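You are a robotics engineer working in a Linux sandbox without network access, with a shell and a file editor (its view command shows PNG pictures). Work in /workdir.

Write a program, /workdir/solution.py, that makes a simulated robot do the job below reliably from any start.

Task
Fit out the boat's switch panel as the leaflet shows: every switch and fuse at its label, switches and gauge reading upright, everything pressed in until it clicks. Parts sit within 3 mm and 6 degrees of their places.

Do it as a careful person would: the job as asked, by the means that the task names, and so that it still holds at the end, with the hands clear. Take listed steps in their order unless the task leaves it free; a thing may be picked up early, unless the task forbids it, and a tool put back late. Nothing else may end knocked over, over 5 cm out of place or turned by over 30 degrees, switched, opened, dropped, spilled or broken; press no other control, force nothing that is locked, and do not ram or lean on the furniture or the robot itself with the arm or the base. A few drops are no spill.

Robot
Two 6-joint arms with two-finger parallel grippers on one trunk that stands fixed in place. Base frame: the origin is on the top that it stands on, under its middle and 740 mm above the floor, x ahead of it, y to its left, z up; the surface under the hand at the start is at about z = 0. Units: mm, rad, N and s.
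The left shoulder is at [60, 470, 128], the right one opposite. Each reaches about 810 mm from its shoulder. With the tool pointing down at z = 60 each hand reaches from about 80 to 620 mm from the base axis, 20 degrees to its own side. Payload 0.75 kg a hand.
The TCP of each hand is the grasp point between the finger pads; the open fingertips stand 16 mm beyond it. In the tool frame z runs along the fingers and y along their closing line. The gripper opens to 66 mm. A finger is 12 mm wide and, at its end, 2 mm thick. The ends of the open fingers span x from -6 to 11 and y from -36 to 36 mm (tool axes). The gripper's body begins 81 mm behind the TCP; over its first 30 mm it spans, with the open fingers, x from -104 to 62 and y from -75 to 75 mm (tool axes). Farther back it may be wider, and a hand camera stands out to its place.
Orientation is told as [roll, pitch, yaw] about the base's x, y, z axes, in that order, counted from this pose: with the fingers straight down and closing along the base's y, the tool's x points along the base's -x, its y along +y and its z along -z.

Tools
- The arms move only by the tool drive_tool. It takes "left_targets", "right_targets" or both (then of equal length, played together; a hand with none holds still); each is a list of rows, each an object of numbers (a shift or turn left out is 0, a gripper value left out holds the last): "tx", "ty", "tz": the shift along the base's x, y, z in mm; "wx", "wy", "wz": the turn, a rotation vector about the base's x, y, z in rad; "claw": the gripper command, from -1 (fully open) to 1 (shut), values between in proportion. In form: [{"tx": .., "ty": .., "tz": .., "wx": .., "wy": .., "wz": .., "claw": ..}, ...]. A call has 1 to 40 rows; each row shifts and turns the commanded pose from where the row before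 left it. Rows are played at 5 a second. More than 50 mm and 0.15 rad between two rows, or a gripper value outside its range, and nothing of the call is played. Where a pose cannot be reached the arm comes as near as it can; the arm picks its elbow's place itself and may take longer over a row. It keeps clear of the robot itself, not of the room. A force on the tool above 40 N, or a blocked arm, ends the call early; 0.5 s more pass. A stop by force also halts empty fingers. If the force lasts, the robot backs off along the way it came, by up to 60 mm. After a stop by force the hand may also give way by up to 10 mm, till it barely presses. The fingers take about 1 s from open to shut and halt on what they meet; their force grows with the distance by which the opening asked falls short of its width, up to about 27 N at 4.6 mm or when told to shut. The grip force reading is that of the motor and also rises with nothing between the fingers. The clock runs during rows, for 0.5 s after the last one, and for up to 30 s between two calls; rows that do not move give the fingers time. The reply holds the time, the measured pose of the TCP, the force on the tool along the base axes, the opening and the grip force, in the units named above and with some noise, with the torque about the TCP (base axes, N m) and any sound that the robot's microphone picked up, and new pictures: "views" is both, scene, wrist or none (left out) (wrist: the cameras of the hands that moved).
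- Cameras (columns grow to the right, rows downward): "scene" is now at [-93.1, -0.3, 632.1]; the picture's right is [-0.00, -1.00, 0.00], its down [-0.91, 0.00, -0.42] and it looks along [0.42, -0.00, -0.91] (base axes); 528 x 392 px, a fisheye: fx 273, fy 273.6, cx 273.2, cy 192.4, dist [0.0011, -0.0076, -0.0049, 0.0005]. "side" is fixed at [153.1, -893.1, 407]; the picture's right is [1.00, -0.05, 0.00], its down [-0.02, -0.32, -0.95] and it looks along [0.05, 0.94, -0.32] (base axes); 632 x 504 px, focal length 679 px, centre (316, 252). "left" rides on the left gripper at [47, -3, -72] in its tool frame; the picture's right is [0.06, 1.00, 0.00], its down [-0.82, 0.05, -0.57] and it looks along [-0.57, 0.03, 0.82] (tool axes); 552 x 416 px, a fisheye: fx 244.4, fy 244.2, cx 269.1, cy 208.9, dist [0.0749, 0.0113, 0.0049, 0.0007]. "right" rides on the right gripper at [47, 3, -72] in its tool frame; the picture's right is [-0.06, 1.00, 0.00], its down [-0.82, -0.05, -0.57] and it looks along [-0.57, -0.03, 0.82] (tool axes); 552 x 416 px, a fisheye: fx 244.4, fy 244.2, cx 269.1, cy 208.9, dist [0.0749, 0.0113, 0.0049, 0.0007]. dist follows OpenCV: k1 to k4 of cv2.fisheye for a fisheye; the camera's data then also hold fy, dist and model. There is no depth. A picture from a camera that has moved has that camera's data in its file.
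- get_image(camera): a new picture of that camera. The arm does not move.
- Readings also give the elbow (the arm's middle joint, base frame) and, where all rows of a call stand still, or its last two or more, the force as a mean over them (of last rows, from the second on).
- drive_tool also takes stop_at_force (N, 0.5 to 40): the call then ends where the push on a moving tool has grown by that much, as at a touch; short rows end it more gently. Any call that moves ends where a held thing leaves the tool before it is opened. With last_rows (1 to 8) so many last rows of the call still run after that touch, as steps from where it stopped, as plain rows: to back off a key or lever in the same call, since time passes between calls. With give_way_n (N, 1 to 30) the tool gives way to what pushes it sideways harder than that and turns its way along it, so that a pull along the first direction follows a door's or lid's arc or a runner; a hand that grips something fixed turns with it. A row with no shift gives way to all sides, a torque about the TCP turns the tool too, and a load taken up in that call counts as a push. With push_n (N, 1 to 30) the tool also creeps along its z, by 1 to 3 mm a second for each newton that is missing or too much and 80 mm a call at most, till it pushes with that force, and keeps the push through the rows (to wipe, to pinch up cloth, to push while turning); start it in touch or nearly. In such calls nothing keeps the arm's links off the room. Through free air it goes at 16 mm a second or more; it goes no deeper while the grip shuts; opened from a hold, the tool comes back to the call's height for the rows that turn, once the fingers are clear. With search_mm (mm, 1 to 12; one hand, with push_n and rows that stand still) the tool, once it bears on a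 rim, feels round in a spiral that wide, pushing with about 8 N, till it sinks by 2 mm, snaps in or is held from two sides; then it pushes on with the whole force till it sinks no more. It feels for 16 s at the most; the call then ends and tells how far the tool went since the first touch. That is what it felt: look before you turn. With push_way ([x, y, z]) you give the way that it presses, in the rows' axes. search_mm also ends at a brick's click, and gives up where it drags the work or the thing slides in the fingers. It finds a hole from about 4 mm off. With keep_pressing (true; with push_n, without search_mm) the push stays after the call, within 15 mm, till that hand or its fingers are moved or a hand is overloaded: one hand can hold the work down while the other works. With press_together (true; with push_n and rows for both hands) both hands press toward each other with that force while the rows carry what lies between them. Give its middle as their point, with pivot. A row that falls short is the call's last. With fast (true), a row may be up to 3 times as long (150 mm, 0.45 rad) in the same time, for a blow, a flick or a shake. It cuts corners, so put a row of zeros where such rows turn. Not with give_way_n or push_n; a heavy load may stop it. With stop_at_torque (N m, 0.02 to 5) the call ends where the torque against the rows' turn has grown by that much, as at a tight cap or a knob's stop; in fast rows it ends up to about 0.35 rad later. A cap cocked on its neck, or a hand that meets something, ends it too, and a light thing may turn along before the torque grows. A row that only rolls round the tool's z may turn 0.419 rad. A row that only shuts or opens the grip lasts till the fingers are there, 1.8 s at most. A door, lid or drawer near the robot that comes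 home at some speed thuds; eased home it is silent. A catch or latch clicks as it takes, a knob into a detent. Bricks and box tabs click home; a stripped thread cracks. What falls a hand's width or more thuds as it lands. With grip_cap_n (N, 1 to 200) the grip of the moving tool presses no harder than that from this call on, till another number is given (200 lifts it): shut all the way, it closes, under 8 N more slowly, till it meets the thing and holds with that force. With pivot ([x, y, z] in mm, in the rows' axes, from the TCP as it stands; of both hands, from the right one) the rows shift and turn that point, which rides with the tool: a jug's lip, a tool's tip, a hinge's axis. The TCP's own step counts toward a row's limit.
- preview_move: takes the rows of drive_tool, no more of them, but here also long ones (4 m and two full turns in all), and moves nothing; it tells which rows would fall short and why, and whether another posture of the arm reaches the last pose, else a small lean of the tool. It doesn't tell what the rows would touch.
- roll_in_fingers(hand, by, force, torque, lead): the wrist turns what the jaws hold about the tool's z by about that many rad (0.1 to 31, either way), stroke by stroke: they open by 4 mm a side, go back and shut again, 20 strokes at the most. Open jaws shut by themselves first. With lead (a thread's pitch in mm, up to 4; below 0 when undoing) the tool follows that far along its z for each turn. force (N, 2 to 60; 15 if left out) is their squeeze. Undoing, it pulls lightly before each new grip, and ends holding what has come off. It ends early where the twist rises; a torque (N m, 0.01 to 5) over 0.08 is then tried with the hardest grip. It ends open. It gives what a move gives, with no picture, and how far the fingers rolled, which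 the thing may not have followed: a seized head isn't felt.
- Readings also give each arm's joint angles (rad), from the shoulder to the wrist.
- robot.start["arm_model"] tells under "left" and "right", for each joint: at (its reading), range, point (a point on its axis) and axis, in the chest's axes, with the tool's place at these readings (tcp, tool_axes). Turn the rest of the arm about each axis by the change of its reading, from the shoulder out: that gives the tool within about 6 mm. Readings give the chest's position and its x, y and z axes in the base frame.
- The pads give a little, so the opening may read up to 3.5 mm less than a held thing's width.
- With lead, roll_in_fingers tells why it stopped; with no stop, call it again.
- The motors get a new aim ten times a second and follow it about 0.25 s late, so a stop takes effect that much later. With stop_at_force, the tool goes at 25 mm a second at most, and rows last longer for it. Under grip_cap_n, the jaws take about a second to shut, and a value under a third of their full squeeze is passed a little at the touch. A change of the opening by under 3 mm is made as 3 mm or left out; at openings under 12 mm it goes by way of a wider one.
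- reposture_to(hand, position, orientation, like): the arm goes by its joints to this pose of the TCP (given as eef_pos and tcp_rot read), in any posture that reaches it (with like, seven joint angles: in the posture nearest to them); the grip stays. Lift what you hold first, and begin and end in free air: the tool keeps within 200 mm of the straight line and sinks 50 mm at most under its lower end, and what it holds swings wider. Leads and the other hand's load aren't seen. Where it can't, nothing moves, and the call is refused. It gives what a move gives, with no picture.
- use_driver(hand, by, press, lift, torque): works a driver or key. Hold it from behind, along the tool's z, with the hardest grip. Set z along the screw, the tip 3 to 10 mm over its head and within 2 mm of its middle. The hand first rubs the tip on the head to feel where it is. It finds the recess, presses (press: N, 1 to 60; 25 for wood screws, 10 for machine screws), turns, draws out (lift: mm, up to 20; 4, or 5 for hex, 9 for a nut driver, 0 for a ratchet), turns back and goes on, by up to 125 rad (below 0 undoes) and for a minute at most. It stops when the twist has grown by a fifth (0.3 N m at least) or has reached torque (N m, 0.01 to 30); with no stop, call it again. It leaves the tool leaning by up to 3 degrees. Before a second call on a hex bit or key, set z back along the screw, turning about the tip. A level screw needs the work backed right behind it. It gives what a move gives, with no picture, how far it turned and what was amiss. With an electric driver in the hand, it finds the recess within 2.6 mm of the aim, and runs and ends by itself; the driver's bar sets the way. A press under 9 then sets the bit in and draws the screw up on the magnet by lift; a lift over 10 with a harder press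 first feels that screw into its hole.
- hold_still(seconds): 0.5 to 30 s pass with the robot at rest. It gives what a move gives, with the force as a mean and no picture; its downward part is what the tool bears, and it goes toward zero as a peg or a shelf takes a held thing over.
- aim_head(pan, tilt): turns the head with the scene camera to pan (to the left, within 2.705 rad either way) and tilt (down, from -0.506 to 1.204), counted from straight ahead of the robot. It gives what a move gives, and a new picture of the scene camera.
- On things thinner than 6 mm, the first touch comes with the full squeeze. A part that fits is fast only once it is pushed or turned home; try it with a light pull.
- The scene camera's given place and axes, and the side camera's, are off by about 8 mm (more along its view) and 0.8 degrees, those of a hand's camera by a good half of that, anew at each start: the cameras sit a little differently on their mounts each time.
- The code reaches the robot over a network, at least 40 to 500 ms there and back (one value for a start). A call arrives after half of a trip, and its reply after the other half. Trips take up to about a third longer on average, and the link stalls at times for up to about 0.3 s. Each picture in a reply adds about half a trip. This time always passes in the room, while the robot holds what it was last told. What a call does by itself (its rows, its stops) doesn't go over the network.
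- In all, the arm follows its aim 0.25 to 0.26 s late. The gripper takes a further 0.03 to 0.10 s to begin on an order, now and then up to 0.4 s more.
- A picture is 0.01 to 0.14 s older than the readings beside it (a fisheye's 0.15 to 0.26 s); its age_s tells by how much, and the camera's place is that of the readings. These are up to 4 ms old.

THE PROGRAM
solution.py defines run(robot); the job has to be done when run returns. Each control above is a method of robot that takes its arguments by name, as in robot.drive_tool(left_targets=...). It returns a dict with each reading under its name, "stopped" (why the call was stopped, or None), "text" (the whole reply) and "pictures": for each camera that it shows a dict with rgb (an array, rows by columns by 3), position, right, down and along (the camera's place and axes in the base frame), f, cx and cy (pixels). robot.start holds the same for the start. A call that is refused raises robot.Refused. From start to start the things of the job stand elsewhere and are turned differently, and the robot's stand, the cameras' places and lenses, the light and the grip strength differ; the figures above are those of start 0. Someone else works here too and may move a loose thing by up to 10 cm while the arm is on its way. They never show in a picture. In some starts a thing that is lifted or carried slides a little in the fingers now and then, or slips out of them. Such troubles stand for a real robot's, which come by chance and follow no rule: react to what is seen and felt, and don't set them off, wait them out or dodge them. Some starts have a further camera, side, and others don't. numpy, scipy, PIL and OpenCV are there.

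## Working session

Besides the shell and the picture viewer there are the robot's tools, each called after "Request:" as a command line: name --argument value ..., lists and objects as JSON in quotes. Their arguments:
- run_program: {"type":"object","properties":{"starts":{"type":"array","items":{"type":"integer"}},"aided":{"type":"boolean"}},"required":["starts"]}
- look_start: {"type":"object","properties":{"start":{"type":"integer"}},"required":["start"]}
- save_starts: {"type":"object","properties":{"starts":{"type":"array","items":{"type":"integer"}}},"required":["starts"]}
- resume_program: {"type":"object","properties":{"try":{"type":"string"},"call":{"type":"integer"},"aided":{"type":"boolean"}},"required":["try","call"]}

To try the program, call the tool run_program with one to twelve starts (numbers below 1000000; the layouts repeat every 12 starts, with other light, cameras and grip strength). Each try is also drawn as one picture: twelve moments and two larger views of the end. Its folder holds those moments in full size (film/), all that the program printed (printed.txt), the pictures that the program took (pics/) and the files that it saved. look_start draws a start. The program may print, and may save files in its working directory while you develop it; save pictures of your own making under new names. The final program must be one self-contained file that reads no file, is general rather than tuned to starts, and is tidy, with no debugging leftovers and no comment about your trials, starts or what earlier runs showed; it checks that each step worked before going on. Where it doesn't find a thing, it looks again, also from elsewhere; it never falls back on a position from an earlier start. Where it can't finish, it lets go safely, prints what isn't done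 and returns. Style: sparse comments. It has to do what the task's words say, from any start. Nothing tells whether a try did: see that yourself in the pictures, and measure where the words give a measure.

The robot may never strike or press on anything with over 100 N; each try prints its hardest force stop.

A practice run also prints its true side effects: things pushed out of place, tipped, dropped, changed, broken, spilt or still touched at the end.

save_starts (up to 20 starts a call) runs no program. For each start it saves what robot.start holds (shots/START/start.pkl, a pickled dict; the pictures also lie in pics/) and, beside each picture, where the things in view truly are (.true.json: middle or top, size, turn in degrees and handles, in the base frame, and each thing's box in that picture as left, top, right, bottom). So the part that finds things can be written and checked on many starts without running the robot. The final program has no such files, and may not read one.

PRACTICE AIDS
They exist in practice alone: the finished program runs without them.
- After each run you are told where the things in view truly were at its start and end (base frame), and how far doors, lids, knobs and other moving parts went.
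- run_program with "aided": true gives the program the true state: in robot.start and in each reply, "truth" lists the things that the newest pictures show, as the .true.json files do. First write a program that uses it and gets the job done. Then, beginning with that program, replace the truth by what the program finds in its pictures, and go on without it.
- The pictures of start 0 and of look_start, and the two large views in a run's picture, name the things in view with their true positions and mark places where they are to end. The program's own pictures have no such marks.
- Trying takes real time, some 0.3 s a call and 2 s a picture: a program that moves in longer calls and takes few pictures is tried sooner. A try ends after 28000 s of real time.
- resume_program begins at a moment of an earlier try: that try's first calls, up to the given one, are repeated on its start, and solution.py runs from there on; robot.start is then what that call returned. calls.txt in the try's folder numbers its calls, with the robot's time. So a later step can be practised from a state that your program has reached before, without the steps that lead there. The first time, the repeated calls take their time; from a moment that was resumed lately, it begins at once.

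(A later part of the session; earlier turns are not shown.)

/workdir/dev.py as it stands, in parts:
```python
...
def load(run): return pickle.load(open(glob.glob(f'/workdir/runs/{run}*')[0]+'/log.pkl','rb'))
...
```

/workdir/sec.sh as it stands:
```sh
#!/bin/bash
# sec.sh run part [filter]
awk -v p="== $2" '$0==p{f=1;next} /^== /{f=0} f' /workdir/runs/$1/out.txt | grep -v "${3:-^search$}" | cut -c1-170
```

```bash
cd /workdir && export OMP_NUM_THREADS=1; ./sec.sh 027_start15 "orange fuse" "^search$\|apart\|push" | head -20; grep "^calib" runs/027_start15/out.txt; grep -h "^grip\|^==" runs/027_start15/out.txt | tr '\n' ' ' | cut -c1-1500; echo; python3 - <<'EOF'
import pickle,numpy as np,glob
np.set_printoptions(precision=1,suppress=True,linewidth=200)
for d in sorted(glob.glob('runs/028*')):
    T=pickle.load(open(d+'/trace.pkl','rb'))
    for h in('left','right'):
        L=np.array([t['lags'] for t in T if t['hand']==h])*1e3
        print(d[-2:],h[0],'lo',*[np.percentile(L[:,0,j],(2,50,98)) for j in range(6)]); print('     hi',*[np.percentile(L[:,1,j],(2,50,98)) for j in range(6)])
EOF
```

```text
search orange fuse 0.79 blue fuse 0.77 yellow fuse 0.75 purple fuse 0.62 red fuse 0.56
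plan right 0 0.40 19.20 True
pre 0.80 [-0.3 0.5 -0. -0. -0. -2.2]
plan right 0 0.40 19.20 True
pre 0.84 [-0.1 0.3 0. 0. -0. 0.3]
neighbour red fuse 0.49
grip 3.80 0.99 [-0.3 -0.1 0.5 -0.2 -0.1 0.4]
hold q 0.55 [ 0.1 0. 0. 0. -0. -0. ] slid 1.02 [ 1.5 0. -0.4 0. -3.9 -0. ]
panel q 0.88 sup 354 [-0.2 -0.9 -0.3 -0.2 -0.1 -0.3]
hold q 0.88 [-0.2 0. -0. 0. -0.1 -0. ] slid 1.15 [-1.7 0.1 1. 0. 1.4 -0.2]
 hover [ 1.7 -1.2 9.4 0.4 -0.7 -0.9] 1
 dip [ 1.5 -0.2 5.2 0.5 -0.3 -1. ] 9
*** snap 559.60
panel q 0.91 sup 342 [-0.5 0.3 -0.2 0. 0. -0.1]
sits q 0.86 rate 0.88 marks 0.00 [-0.4 0.3 0.5 1. -1.5 0.6]
seated True True
calibrated 5 [-0.5 0.1 0. 3.2 -2.8 0. ]
calibrated 5 [-0.9 -0.1 -0.1 1.4 -0.1 -1.1]
== red switch grip 38.00 0.94 [-0.6 0.4 0.1 -0.1 -0.2 0.3] == white switch grip 38.00 0.97 [ 0.9 -0.8 -0.8 -0.1 -0. 0.6] == blue switch grip 38.00 0.64 [-1.7 -0.2 0.2 -0.1 -0.4 0. ] == green switch grip 38.00 1.67 [-1.6 -1.7 -0.5 0.1 -0.4 0.4] == yellow switch grip 38.00 0.87 [ 0.5 -0.1 1.3 -0.1 -0.1 0.8] == orange fuse grip 3.80 0.99 [-0.3 -0.1 0.5 -0.2 -0.1 0.4] == purple fuse grip 3.80 4.10 [ 4.2 -4. -0.8 -0.3 -0.1 0. ] == red fuse grip 3.80 4.31 [ -1.7 1.4 -10.5 0.3 -1.6 0.7] grip 4.10 3.24 [-2.4 -0.2 -2.8 0.1 -0.5 0.4] == yellow fuse grip 3.80 3.20 [-0.6 -3.8 -4.5 0.3 -1.2 -0.2] == blue fuse grip 3.80 2.06 [ 1.7 -0.9 0. -0.2 0.3 0. ] == gauge grip 34.20 5.12 [-4.1 -3.3 -3.7 1.7 -1.8 0.8] grip 34.50 0.90 [ 0.3 0. 0.6 0.1 -0.1 -0.2] == outlet grip 34.20 2.27 [-1.8 2.2 -2.9 0.2 -0.8 0. ] == dust cap grip 11.90 2.01 [-0.6 0.5 -1.5 -0.2 -0.2 -0.3] 

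15 l lo [-2.9 -0.6  4. ] [-32.3 -25.6 -17.4] [-23.9 -20.3 -15.7] [-5.  -2.2  1. ] [-2.3  2.8  7.6] [-2.8 -0.6  5.5]
     hi [-1.9  0.4  5. ] [-4.8 -2.8  4.6] [-8.7 -5.4  4.2] [-5.  -2.2  1. ] [ 1.2  6.3 11.1] [-1.8  0.4  6.5]
15 r lo [-3.5  0.9  7.9] [-36.  -29.1 -19.4] [-17.  -10.8  -5.2] [-4.8 -0.2  5. ] [-12.2  -5.8  -0.4] [-4.7  2.5 11.9]
     hi [-2.5  1.9  8.9] [-6.7 -1.4  3.5] [-5.3  3.6  9.2] [-4.8 -0.2  5. ] [-8.7 -2.3  3.1] [-3.7  3.5 12.9]
16 l lo [-7.3 -3.3  2.3] [-36.8 -32.3 -20. ] [-24.1 -18.  -15.1] [-4.3  0.   3.1] [-1.4  4.1  6.6] [-13.   -4.3   2.6]
     hi [-6.3 -2.3  3.3] [-20.6 -10.4  -2. ] [-10.9  -3.1   0.7] [-4.3  0.   3.1] [ 2.1  7.6 10.1] [-12.   -3.3   3.6]
16 r lo [-9.3 -2.4 10.9] [-37.1 -28.1 -20. ] [-16.7  -9.2   7.3] [-8.9  1.7 15.7] [-33.4  -7.7   0.5] [-12.8  -3.3  11.3]
     hi [-8.3 -1.4 11.9] [-14.3  -4.4   6. ] [-2.7  8.1 28.3] [-8.9  1.7 15.7] [-29.9  -4.2   4. ] [-11.8  -2.3  12.3]
25 l lo [-5.2  0.9  7.3] [-25.1 -19.4 -15.2] [-42.  -28.5 -16.5] [-3.4 -1.   1.3] [-4.6  4.9 11.8] [-0.5  6.9 12.1]
     hi [-4.2  1.9  8.3] [-10.2  -0.6   5. ] [-24.9 -11.9  -2.5] [-3.4 -1.   1.3] [-1.1  8.4 15.3] [ 0.5  7.9 13.1]
25 r lo [-5.4 -1.7  0. ] [-25.8 -19.8 -17.1] [-26.1 -22.2 -16.6] [-4.   0.1  4. ] [-3.5  3.1  8.8] [-4.   0.7  3.7]
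     hi [-4.4 -0.7  1. ] [-10.7  -3.6   2.3] [-10.6  -5.7  -1.8] [-4.   0.1  4. ] [ 0.   6.6 12.3] [-3.   1.7  4.7]
26 l lo [-3.7 -1.   2.7] [-38.6 -26.  -18.4] [-17.  -14.5  -8.8] [-4.  -0.3  1.7] [-4.5 -0.6  4.3] [-0.   2.4  5.1]
     hi [-2.7  0.   3.7] [-12.3  -9.5  -2. ] [-4.8  1.   7.9] [-4.  -0.3  1.7] [-1.   2.9  7.8] [1.  3.4 6.1]
26 r lo [-6.9 -0.8  3.5] [-31.5 -26.6 -20.3] [-18.1 -14.1  -8.3] [-4.9  0.1  6. ] [-14.6  -4.3   0. ] [-6.9  0.3  6.3]
     hi [-5.9  0.2  4.5] [-13.3  -1.8   4.3] [-5.3  0.7 10.3] [-4.9  0.1  6. ] [-11.1  -0.8   3.5] [-5.9  1.3  7.3]
```

```bash
cd /workdir && wc -l src/*.py debug.py && cat build.sh && cat src/a_geom.py src/b_vision.py
```

```text
   87 src/a_geom.py
  235 src/b_vision.py
  150 src/c_models.py
   53 src/d_kin.py
  228 src/e_arm.py
  157 src/f_parts.py
  134 src/g_plan.py
  209 src/h_find.py
  179 src/i_eyes.py
  313 src/j_job.py
   26 debug.py
 1771 total
#!/bin/bash
cd /workdir
if [ "$1" = final ]; then cat src/[a-j]_*.py | grep -v '#D$' > solution.py; else cat src/[a-j]_*.py debug.py > solution.py; fi
python3 -c "import ast;ast.parse(open('solution.py').read())" && wc -l solution.py
"""Fits out the boat's switch panel: switches, then fuses, then gauge, outlet and dust cap."""
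import itertools
from collections import namedtuple

import cv2
import numpy as np
from scipy.ndimage import convolve1d, gaussian_filter1d
from scipy.spatial.transform import Rotation

PI = np.pi
HANDS = ("left", "right")


# ---------------------------------------------------------------- poses (4 x 4, mm and rad)

def frame(rot=None, pos=(0, 0, 0)):
    m = np.eye(4)
    if rot is not None:
        m[:3, :3] = rot
    m[:3, 3] = pos
    return m


def shift(x=0.0, y=0.0, z=0.0):
    return frame(None, (x, y, z))


def turn(x=0.0, y=0.0, z=0.0):
    return frame(cv2.Rodrigues(np.array([x, y, z], float))[0])


def flat(x, y, yaw, z=0.0):
    return shift(x, y, z) @ turn(z=yaw)


def pose_of(v):
    return shift(*v[:3]) @ turn(*v[3:])


def vector_of(m):
    return np.r_[m[:3, 3], Rotation.from_matrix(m[:3, :3]).as_rotvec()]


def inverse(m):
    return frame(m[:3, :3].T, -m[:3, :3].T @ m[:3, 3])


def between(start, goal):
    """The shift and the turn, both in base axes, from one pose to another."""
    return np.r_[goal[:3, 3] - start[:3, 3], vector_of(goal @ inverse(start))[3:]]


def line(start, goal, step=25.0, angle=0.1):
    move = between(start, goal)
    n = 1 + int(max(np.linalg.norm(move[:3]) / step, np.linalg.norm(move[3:]) / angle))
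    return [frame((turn(*move[3:] * s) @ start)[:3, :3], start[:3, 3] + move[:3] * s) for s in np.arange(1, n + 1) / n]


def apply(m, points):
    return np.asarray(points, float) @ m[:3, :3].T + m[:3, 3]


def yaw_of(m):
    return np.arctan2(m[1, 0] - m[0, 1], m[0, 0] + m[1, 1])


def tilt_of(m):
    return np.arccos(np.clip(m[2, 2], -1, 1))


def wrap(angle, period=2 * PI):
    return (angle + period / 2) % period - period / 2


def unit(v):
    return v / (np.linalg.norm(v, axis=-1, keepdims=True) + 1e-12)


def adjoint(m):
    """Takes a small motion given in the frame m to the frame that m is given in."""
    rot, (x, y, z) = m[:3, :3], m[:3, 3]
    return np.block([[rot, np.array([[0, -z, y], [z, 0, -x], [-y, x, 0]]) @ rot], [np.zeros((3, 3)), rot]])


def spread(*sigmas):
    return np.diag(np.square(sigmas))


# ---------------------------------------------------------------- pictures and solid models

class Picture:
    def __init__(self, data):
        self.rgb = np.ascontiguousarray(data["rgb"])
        self.image = self.rgb.astype(np.float32)
        axes = np.array([data["right"], data["down"], data["along"]]).T
        self.pose = frame(Rotation.from_matrix(axes).as_matrix(), data["position"])
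        self.focal = np.array([data["f"], data.get("fy", data["f"])])
        self.centre = np.array([data["cx"], data["cy"]])
        self.size = np.array(self.rgb.shape[1::-1])
        self.angles = np.linspace(0, 1.45, 2000)
        if data.get("model") == "fisheye":
            self.radii = self.angles * np.polyval([*data["dist"][::-1], 1], self.angles ** 2)
        else:
            self.radii = np.tan(self.angles)

    def project(self, p):
        r = np.hypot(p[..., 0], p[..., 1]) + 1e-9
        radius = np.interp(np.arctan2(r, p[..., 2]), self.angles, self.radii, right=9.0)
        return p[..., :2] * (radius / r)[..., None] * self.focal + self.centre

    def rays(self, pixels):
        xy = (np.asarray(pixels, float) - self.centre) / self.focal
        r = np.hypot(xy[..., 0], xy[..., 1])[..., None] + 1e-9
        angle = np.interp(r, self.radii, self.angles)
        return np.concatenate([np.sin(angle) * xy / r, np.cos(angle)], -1)

    def shows(self, pixels, margin=4):
        within = np.all((pixels > margin) & (pixels < self.size - 1 - margin), -1)
        return within & (np.linalg.norm(pixels - self.size / 2, axis=-1) < 0.53 * self.size[0] - margin)

    def sample(self, pixels):
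        p = pixels.astype(np.float32)
        return cv2.remap(self.image, p[..., 0], p[..., 1], cv2.INTER_CUBIC, borderMode=cv2.BORDER_REPLICATE)


class Solid:
    """A convex body between two outlines, less its holes. Only bodies with a weight are tracked."""

    def __init__(self, low, high, colour, side=None, holes=(), weight=1.0):
        n = len(low)
        self.corners = np.vstack([low, high])
        self.middle = self.corners.mean(0)
        self.radius = np.linalg.norm(self.corners - self.middle, axis=1).max()
        after = np.roll(np.arange(n), -1)
        normals = [np.cross(low[n // 3] - low[0], low[2 * n // 3] - low[0]),
                   np.cross(high[n // 3] - high[0], high[2 * n // 3] - high[0]),
                   *np.cross(high[after] - low, high - low[after])]
        anchors = np.vstack([low[0], high[0], (low + high[after]) / 2])
        self.normals = unit(np.array(normals))
        self.normals *= np.sign(np.sum(self.normals * (anchors - self.middle), 1))[:, None]
        self.offsets = np.sum(self.normals * anchors, 1)
        self.colours = np.array([colour, colour] + [colour if side is None else side] * n, float)
        self.holes, self.weight = holes, weight
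        i = np.arange(n)
        self.edges = np.vstack([np.c_[i, after, 0 * i, i + 2], np.c_[i + n, after + n, 0 * i + 1, i + 2],
                                np.c_[after, after + n, i + 2, after + 2]])
        self.smooth = np.sum(self.normals[self.edges[:, 2]] * self.normals[self.edges[:, 3]], 1) > 0.7

    def span(self, eye, rays):
        slope = rays @ self.normals.T
        t = (self.offsets - self.normals @ eye) / np.where(np.abs(slope) < 1e-9, 1e-9, slope)
        front, back = np.where(slope < -1e-9, t, -1e9), np.where(slope < -1e-9, 1e9, t)
        return front.max(1), back.min(1), front.argmax(1), back.argmin(1)

    def cast(self, eye, rays, up):
        near, far, face, _ = self.span(eye, rays)
        colour, normal = self.colours[face], self.normals[face]
        for hole in self.holes:
            enter, leave, _, wall = hole.span(eye, rays)
            inside = (enter <= near + 1e-3) & (near < leave)
            near[inside], colour[inside] = leave[inside], hole.colours[wall[inside]]
            normal[inside] = -hole.normals[wall[inside]]
        near[(near >= far) | (near < 0)] = np.inf
        return near, colour * (0.62 + 0.38 * np.clip(normal @ up, -0.3, 1))[:, None]

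    def outline(self, eye, spacing, hole=False):
        """Points on the edges that can show from the eye, and the edges' directions."""
        facing = (self.normals @ eye > self.offsets)[self.edges[:, 2:]]
        chosen = np.where(self.smooth, facing[:, 0] != facing[:, 1], hole | facing.any(1))
        a, b = self.corners[self.edges[chosen, 0]], self.corners[self.edges[chosen, 1]]
        length = np.linalg.norm(b - a, axis=1)
        at = np.arange(spacing / 2, length.sum(), spacing)
        k = np.searchsorted(np.cumsum(length), at)
        part = (at - (np.cumsum(length) - length)[k]) / length[k]
        return a[k] + part[:, None] * (b - a)[k], unit(b - a)[k]


def oblong(x, y, z, at=(0, 0), corner=0.0):
    if corner:
        angles = (np.arange(4)[:, None] + np.linspace(0, 1, 4)).ravel() * PI / 2
        signs = np.repeat([[1, 1], [-1, 1], [-1, -1], [1, -1]], 4, 0)
        xy = signs * (x / 2 - corner, y / 2 - corner) + corner * np.c_[np.cos(angles), np.sin(angles)]
    else:
        xy = np.array([[1, 1], [-1, 1], [-1, -1], [1, -1]]) * (x / 2, y / 2)
    return np.c_[xy + at, np.full(len(xy), z)]


def circle(diameter, z, at=(0, 0), n=32):
    angles = np.arange(n) * 2 * PI / n
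    radius = diameter / 2 * (1 + PI ** 2 / (3 * n * n))
    return np.c_[at[0] + radius * np.cos(angles), at[1] + radius * np.sin(angles), np.full(n, z)]


def box(x, y, z0, z1, colour, at=(0, 0), corner=0.0, **more):
    return Solid(oblong(x, y, z0, at, corner), oblong(x, y, z1, at, corner), colour, **more)


def disc(diameter, z0, z1, colour, at=(0, 0), n=32, **more):
    return Solid(circle(diameter, z0, at, n), circle(diameter, z1, at, n), colour, **more)


def render(scene, rays, up, ground):
    """Depth, colour and number of the model that each ray meets. Poses are in the camera's frame."""
    depth, owner = np.full(len(rays), np.inf), np.full(len(rays), -1)
    colour = np.tile(np.asarray(ground, float), (len(rays), 1))
    for number, (solids, pose) in enumerate(scene):
        eye, local = inverse(pose)[:3, 3], rays @ pose[:3, :3]
        for solid in solids:
            to = solid.middle - eye
            reach = to @ to - solid.radius ** 2
            near = np.flatnonzero(local @ to > np.sqrt(reach)) if reach > 0 else np.arange(len(rays))
            if len(near):
                t, c = solid.cast(eye, local[near], up @ pose[:3, :3])
                first = t < depth[near]
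                depth[near[first]], colour[near[first]], owner[near[first]] = t[first], c[first], number
    return depth, colour, owner


def tint(rgb):
    """What is left of a colour without its brightness."""
    logs = np.log(np.asarray(rgb, np.float32) + 30)
    return logs - logs.mean(-1, keepdims=True)


class Edges:
    """Compares the picture with the model's expected look across each of its visible edges."""

    def __init__(self, picture, solids, pose, others, up, ground, reach, spacing=7.0):
        eye, scene = inverse(pose)[:3, 3], [(solids, pose), *others]
        found = [(np.zeros((0, 3)), np.zeros((0, 3)), np.zeros(0))]
        for solid in solids:
            for body in (solid, *solid.holes):
                if body.weight:
                    pixel = max(np.linalg.norm(body.middle - eye), 60) / picture.focal[0]
                    step = np.clip(body.radius / 9, 3.5 * pixel, spacing * pixel)
                    points, ways = body.outline(eye, step, body is not solid)
                    found.append((points, ways, np.full(len(points), body.weight)))
        points, ways, weight = (np.concatenate(x) for x in zip(*found))
        seen = apply(pose, points)
        keep = picture.shows(picture.project(seen), 6)
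        keep[keep] = render(scene, unit(seen[keep]), up, ground)[0] > np.linalg.norm(seen[keep], axis=1) - 0.6
        points, ways, weight = points[keep], ways[keep], weight[keep]
        self.picture, self.points, self.weight = picture, points, weight
        if len(points) == 0:
            return
        pixels = picture.project(apply(pose, points))
        along = unit(picture.project(apply(pose, points + 0.1 * ways)) - pixels)
        across = along[:, ::-1] * (1, -1)

        def line(half):
            return pixels[:, None] + np.arange(-half + 0.25, half, 0.5)[:, None] * across[:, None]

        colours = render(scene, picture.rays(line(6)).reshape(-1, 3), up, ground)[1].reshape(len(points), -1, 3)
        tints = tint(colours[:, 11:13])
        tinted = np.linalg.norm(tints[:, 1] - tints[:, 0], axis=1) > 0.27
        shaded = ~tinted & (np.linalg.norm(tints, axis=2).min(1) > 0.35)

        def features(rgb):
            return np.where(tinted[:, None, None], 130 * (tint(rgb) + 0.25 * np.log(rgb + 30).mean(2, keepdims=True)), rgb)

        middle = np.linalg.norm(np.diff(features(colours[:, 11:13]), axis=1)[:, 0], axis=1) * ~shaded
        blurred = gaussian_filter1d(colours ** 2.2, 1.35, 1, mode="nearest") ** (1 / 2.2)  # lenses blur light
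        model = np.diff(gaussian_filter1d(features(blurred), 1.2, 1, mode="nearest"), axis=1)[:, 4:-4]
        real = sum(picture.sample(line(reach + 4) + k * along[:, None]) for k in (-1.5, 0, 1.5)) / 3
        real = np.diff(gaussian_filter1d(features(np.maximum(real, 0)), 1.0, 1, mode="nearest"), axis=1)
        window = np.exp(-0.5 * (np.arange(-7, 8) / 3.6) ** 2)
        windows = np.lib.stride_tricks.sliding_window_view(real, 15, axis=1)
        overlap = np.einsum("nsck,nkc,k->ns", windows, model, window)
        energy = convolve1d(np.sum(real ** 2, 2), window, axis=1)[:, 7:-7]
        expected = np.sum(model ** 2, 2) @ window
        score = overlap / np.sqrt((energy + 0.15 * expected[:, None] + 8) * (expected[:, None] + 1e-6))
        score *= np.minimum(1, 1.6 * np.sqrt((expected[:, None] + 8) / (energy + 8))) ** 0.5
        keep = middle > 18
        self.points, self.pixels, self.across = points[keep], pixels[keep], across[keep]
        self.weight = (weight * np.minimum(1, middle / 90))[keep]
        self.score, self.overlap, self.reach = score[keep], overlap[keep], reach

    def offsets(self, pose):
        return np.sum((self.picture.project(apply(pose, self.points)) - self.pixels) * self.across, 1)

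    def match(self, pose, width):
        """For each edge point: how far off the nearest good match lies, and how good it is."""
        now, steps = self.offsets(pose), np.arange(-self.reach, self.reach + 0.25, 0.5)
        peak = np.zeros(self.score.shape, bool)
        peak[:, 1:-1] = (self.overlap[:, 1:-1] >= self.overlap[:, 2:]) & (self.overlap[:, 1:-1] > self.overlap[:, :-2])
        good = peak * np.clip((self.score - 0.4) / 0.4, 0, 1)
        k = np.clip((good / (1 + ((steps - now[:, None]) / width) ** 2)).argmax(1), 1, len(steps) - 2)
        rows = np.arange(len(k))
        a, b, c = (self.overlap[rows, k + j] for j in (-1, 0, 1))
        return steps[k] + 0.25 * np.clip((c - a) / (2 * b - a - c + 1e-9), -1, 1) - now, good[rows, k]


class Fit:
    """A model's pose in the camera's frame, from a guess and its covariance (in the model's frame)."""

    def __init__(self, picture, solids, guess, covariance, others=(), up=None, ground=(165, 160, 140),
                 reaches=(8, 4, 3), start=None):
        up = guess[:3, 2] if up is None else up
        prior = np.linalg.inv(covariance)
        self.pose, self.quality, self.support = guess if start is None else start, 0.0, 0.0
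        self.information = np.zeros((6, 6))
        for reach in reaches:
            edges = Edges(picture, solids, self.pose, others, up, ground, reach, 4.0 + reach * 0.6)
            if len(edges.points) < 5:
                self.quality = self.support = 0.0
                return
            base = edges.offsets(self.pose)
            slopes = np.array([(edges.offsets(self.pose @ pose_of(d)) - base) / d.sum()
                               for d in np.diag([0.05] * 3 + [0.001] * 3)]).T
            for width in np.geomspace(reach * 0.6, max(0.7, reach * 0.2), 5):
                error, good = edges.match(self.pose, width)
                weight = edges.weight * good / (1 + (error / width) ** 2) ** 2
                self.information = (slopes.T * weight) @ slopes / max(width, 0.8) ** 2
                pull = (slopes.T * weight) @ error / max(width, 0.8) ** 2
                pull += prior @ vector_of(inverse(self.pose) @ guess)
                self.pose = self.pose @ pose_of(np.linalg.solve(self.information + prior, pull))
        error, good = edges.match(self.pose, 1.0)
        self.edges, self.error, self.weight = edges, error, weight
        self.support = np.sum(edges.weight * good * (np.abs(error) < 1.2))
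        self.quality = self.support / edges.weight.sum()
        self.covariance = np.linalg.inv(self.information + prior)
```

```bash
cd /workdir && cat src/c_models.py src/d_kin.py
```

```text
# ---------------------------------------------------------------- the things, measured in mm

TABLE = (160, 152, 132)
BLACK = (38, 38, 39)
DARK = (46, 46, 46)
WOOD = (144, 117, 84)
PLATE_Z = 48.0
COLUMNS = -113.0 + 42.0 * np.arange(5)
SWITCHES = {"red": (160, 54, 52), "white": (208, 210, 206), "blue": (50, 80, 145), "green": (56, 122, 70),
            "yellow": (185, 154, 43)}
FUSES = {"orange": (178, 113, 42), "purple": (102, 64, 136), "red": (155, 50, 45), "yellow": (180, 155, 38),
         "blue": (55, 105, 170)}
DIAL, RUBBER = (218, 219, 216), (126, 40, 36)
LABELS = {"orange": (166, 111, 37), "purple": (98, 64, 133), "red": (158, 51, 49), "yellow": (171, 148, 33),
          "blue": (59, 112, 178)}


def panel_model():
    """Origin in the middle of the plate's face, x along its writing."""
    solids, holes = [], [disc(29.2, -3, 0, (62, 64, 66), (107, y)) for y in (29, -29)]
    for x, colour in zip(COLUMNS, LABELS.values()):
        holes.append(box(22, 38.2, -4, 1, BLACK, (x, 10), weight=0))
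        solids.append(box(29.1, 49.1, 0, 1.45, (44, 44, 45), (x, 10), side=(35, 35, 35),
                          holes=[box(22, 38.2, -3.1, 1.45, (40, 40, 40), (x, 10))]))
        solids.append(box(27.1, 13.1, 0, 10.1, (43, 43, 43), (x, -32), side=(32, 32, 32),
                          holes=[box(20.4, 6.6, 7, 10.1, (32, 32, 32), (x, -32)),
                                 box(16.3, 2.6, 1, 7, (8, 8, 8), (x, -32))]))
        solids.append(box(30.05, 13.15, -0.02, 0.02, colour, (x, -49.5), corner=2))
    solids.append(box(292, 119.6, -3, 0, (73, 77, 82), side=(85, 88, 92), holes=holes))
    solids += [box(15, 120, 6 - PLATE_Z, -3, (140, 112, 78), (x, 0), side=(110, 85, 55), weight=0) for x in (-141, 141)]
    solids.append(box(290, 112, -PLATE_Z, 6.1 - PLATE_Z, (72, 60, 43), weight=0))
    solids.append(box(320, 128, -PLATE_Z, 6 - PLATE_Z, (124, 106, 77), side=(130, 108, 75), weight=0))
    return solids


def finger_model(opening):
    solids = []
    for side in (1, -1):
        def put(points):
            return (np.array(points, float) + (0, opening / 2, 0)) * (1, side, 1)

        ring = circle(20, 0, (17, -52), 10)[:, [0, 2, 1]]
        solids += [Solid(put([[9.05, -0.18, 16], [-1.55, -0.18, 16], [-1.55, -0.08, 16], [9.05, -0.08, 16]]),
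                         put([[22, 7.24, -56], [-27.7, 7.24, -56], [-27.7, 35.6, -56], [22, 35.6, -56]]), BLACK),
                   Solid(put(ring + (0, 6.5, 0)), put(ring + (0, 32, 0)), BLACK, weight=0),
                   Solid(put(oblong(46, 22, -56, (-3, 18))), put(oblong(46, 22, -95, (-3, 18))), BLACK, weight=0)]
    return solids


def rounded(x, y, z0, z1, corner, bevel, colour):
    return [box(x, y, z0, z1 - bevel, colour, corner=corner),
            Solid(oblong(x, y, z1 - bevel, corner=corner), oblong(x - 2 * bevel, y - 2 * bevel, z1, corner=corner - bevel), colour)]


def lettering(x, y, z, colour, at=(0, 0)):
    return box(x, y, z - 0.02, z + 0.02, np.add(colour, 8), at, weight=0)


def switch_model(colour):
    return [box(20, 35.6, 0, 22.3, DARK), box(23.9, 43.9, 22.3, 24, DARK, corner=1),
            *rounded(22.2, 39, 24.6, 35.4, 2.8, 2.4, colour), lettering(18, 8, 35.4, colour),
            lettering(12, 6, 35.4, colour, (0, 12.6)), lettering(12, 6, 35.4, colour, (0, -12.6))]


def fuse_model(colour):
    blades = [box(5.2, 0.8, 0, 7, (130, 128, 124), (x, 0), weight=0) for x in (-4.7, 4.7)]
    return [*rounded(19.2, 5.2, 7, 19, 1.4, 0.9, colour), lettering(7.5, 5.2, 19, colour), *blades]


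def gauge_model():
    return [disc(28.1, 0, 24, DARK), disc(35.7, 24, 33.9, (125, 128, 135), side=(160, 155, 145), weight=0),
            disc(30.1, 33.9, 34, DIAL, n=48)]


def dial_model():
    """The gauge's face with its hub, needle, ticks and word."""
    marks = [disc(3, 34, 34.1, (50, 50, 50), (0, -1.6)), box(13.6, 3, 34, 34.1, (135, 135, 135), (0, -8.2))]
    for k in range(9):
        inner = 0 if k == 8 else 10.3 if k % 2 else 9
        place = flat(0, -1.6, np.radians(30 + 15 * k))
        bar = (apply(place, oblong(12.8 - inner, 0.8, z, (6.4 + inner / 2, 0))) for z in (34, 34.1))
        marks.append(Solid(*bar, (150, 75, 70) if k > 5 else (70, 70, 70)))
    return gauge_model() + marks


def outlet_model():
    return [disc(28.3, 0, 30, (55, 55, 56)), disc(35.9, 30, 38.7, (55, 55, 56), holes=[disc(21.8, 10, 38.7, (22, 22, 22))])]


def cap_model(colour):
    return [disc(19.3, 0, 7.8, colour), disc(29.9, 7.8, 10, colour), disc(13.3, 10, 22.2, colour)]


PANEL = panel_model()
POLE = [disc(92, 0, 50, (115, 118, 122), n=16), disc(72, 50, 90, (55, 58, 66), n=8),
        Solid(circle(46, 90, (-8, 0), 12), circle(44, 560, (-152, 0), 12), (62, 65, 80))]
ARM_FOOT = [disc(215, 0, 22, BLACK, n=12), disc(125, 22, 150, BLACK, n=12), box(130, 110, 0, 60, BLACK, (-135, 0))]
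LEANING = turn(x=1.1)
LEAFLET = [Solid(*(apply(LEANING, oblong(430, 312, z, (0, 152))) for z in (-2, 0)), (190, 187, 180))]
PRINT = [box(420, 302, -1, 0, (190, 187, 180)), box(275, 16, 0, 1, (120, 120, 120), (-58, 137))]
PRINT += [box(116, 48, 0, 1, (grey,) * 3, (x, y)) for x, y, grey in (
    (-134, 57, 70), (-2, 41, 125), (130, 47, 125), (-135, -89, 125), (-2, -75, 70), (133, -80, 60))]


def top_view(solids, half, step):
    x, y = np.meshgrid(np.arange(-half[0], half[0] + 1e-6, step / 2), np.arange(-half[1], half[1] + 1e-6, step / 2))
    above = shift(z=5000) @ turn(x=PI)
    rays = unit(apply(inverse(above), np.c_[x.ravel(), y.ravel(), 0 * x.ravel()]))
    colours = render([(solids, inverse(above))], rays, np.array([0, 0, -1.0]), TABLE)[1]
    return cv2.GaussianBlur(colours.reshape(*x.shape, 3).astype(np.float32), (0, 0), 1.2)[::2, ::2]


def plan_view(picture, camera, plane, half, step, hidden=()):
    """The picture as it falls on the xy plane of a frame, and where that is valid."""
    x, y = np.meshgrid(np.arange(-half[0], half[0] + 1e-6, step), np.arange(-half[1], half[1] + 1e-6, step))
    points = apply(inverse(camera) @ plane, np.stack([x, y, 0 * x], -1))
    pixels = picture.project(points)
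    valid = picture.shows(pixels)
    if hidden:
        valid[valid] = render(hidden, unit(points[valid]), np.zeros(3), TABLE)[2] < 0
    return picture.sample(pixels), valid


def match_from_above(picture, camera, solids, half, around, reach, yaws, step, hidden=()):
    """Score and pose of the best match of a model's top view within reach of a pose."""
    def features(image):
        grey = image.mean(2, keepdims=True)
        return np.concatenate([grey, 2.5 * (image - grey)], 2).astype(np.float32)

    template, best = features(top_view(solids, half, step)), (-1.0, around)
    reach = step * np.ceil(reach / step)
    for yaw in yaws:
        plane = around @ turn(z=yaw)
        view, valid = plan_view(picture, camera, plane, np.add(half, reach), step, hidden)
        if valid.sum() < 50:
            continue
        view[~valid] = np.median(view[valid], 0)
        _, score, _, at = cv2.minMaxLoc(cv2.matchTemplate(features(view), template, cv2.TM_CCOEFF_NORMED))
        if score > best[0]:
            best = score, plane @ shift(at[0] * step - reach, at[1] * step - reach)
    return best


def find_panel(picture):
    args = picture, picture.pose, PANEL, (156, 66)
    score, pose = match_from_above(*args, shift(200, 0, PLATE_Z), 330, np.radians(np.arange(0, 360, 5)), 3.0)
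    score, pose = match_from_above(*args, pose, 12, np.radians(np.arange(-4, 4.1, 1)), 1.5)
    return score, pose


# ---------------------------------------------------------------- an arm's geometry

DOWN = turn(y=PI)


class Links:
    """Joints: waist, shoulder, elbow, forearm roll, wrist pitch, wrist roll; all turn right-handed."""

    def __init__(self, start, hand):
        model = start["arm_model"][hand]
        points = np.array(model["point"]) + start["chest position"]
        self.shoulder = points[1]
        upper = points[3] - points[1]
        self.upper, self.fore = np.linalg.norm(upper), np.linalg.norm(points[5] - points[3])
        self.hand = np.linalg.norm(np.add(model["tcp"], start["chest position"]) - points[5])
        out = np.cross(model["axis"][1], (0, 0, 1))
        self.crank = np.arctan2(upper @ out, upper[2]) - model["at"][1]
        self.limits = np.delete(np.array(model["range"]), 2, 0)

    def frames(self, q):
        waist = frame(None, self.shoulder) @ turn(z=q[0])
        shoulder = waist @ turn(y=q[1])
        elbow = shoulder @ shift(self.upper * np.sin(self.crank), 0, self.upper * np.cos(self.crank)) @ turn(y=q[2])
        forearm = elbow @ shift(z=self.fore) @ turn(z=q[3])
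        wrist = forearm @ turn(y=q[4])
        return waist, shoulder, elbow, forearm, wrist, wrist @ turn(z=q[5]) @ shift(z=self.hand)

    def tool(self, q):
        return self.frames(q)[-1]

    def jacobian(self, q, at):
        """Per joint, the motion in base axes of a point that rides with the tool."""
        frames = self.frames(q)
        axes = np.array([f[:3, k] for f, k in zip(frames, (2, 1, 1, 2, 1, 2))])
        return np.vstack([np.cross(axes, [at - f[:3, 3] for f in frames]).T, axes.T])

    def joints(self, tool):
        """The posture for a tool pose; where that is too far off, the arm stretched toward it."""
        x, y, z = tool[:3, 3] - self.hand * tool[:3, 2] - self.shoulder
        span = np.sqrt(x * x + y * y + z * z)
        bend = np.arccos(np.clip((span ** 2 - self.upper ** 2 - self.fore ** 2) / (2 * self.upper * self.fore), -1, 1))
        lean = np.arctan2(np.hypot(x, y), z) - np.arctan2(self.fore * np.sin(bend), self.upper + self.fore * np.cos(bend))
        waist = np.arctan2(y, x)
        rest = (turn(z=waist) @ turn(y=lean + bend))[:3, :3].T @ tool[:3, :3]
        return np.array([waist, lean - self.crank, bend + self.crank, np.arctan2(rest[1, 2], rest[0, 2]),
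                         np.arccos(np.clip(rest[2, 2], -1, 1)), np.arctan2(rest[2, 1], -rest[2, 0])])

    def slack(self, tool):
        """How far, in rad, a pose lies from the joints' ends and from the stretched arm or wrist."""
        q = self.joints(tool)
        return min((q - self.limits[:, 0]).min(), (self.limits[:, 1] - q).min(), q[2] - self.crank - 0.3, q[4] - 0.15)
```

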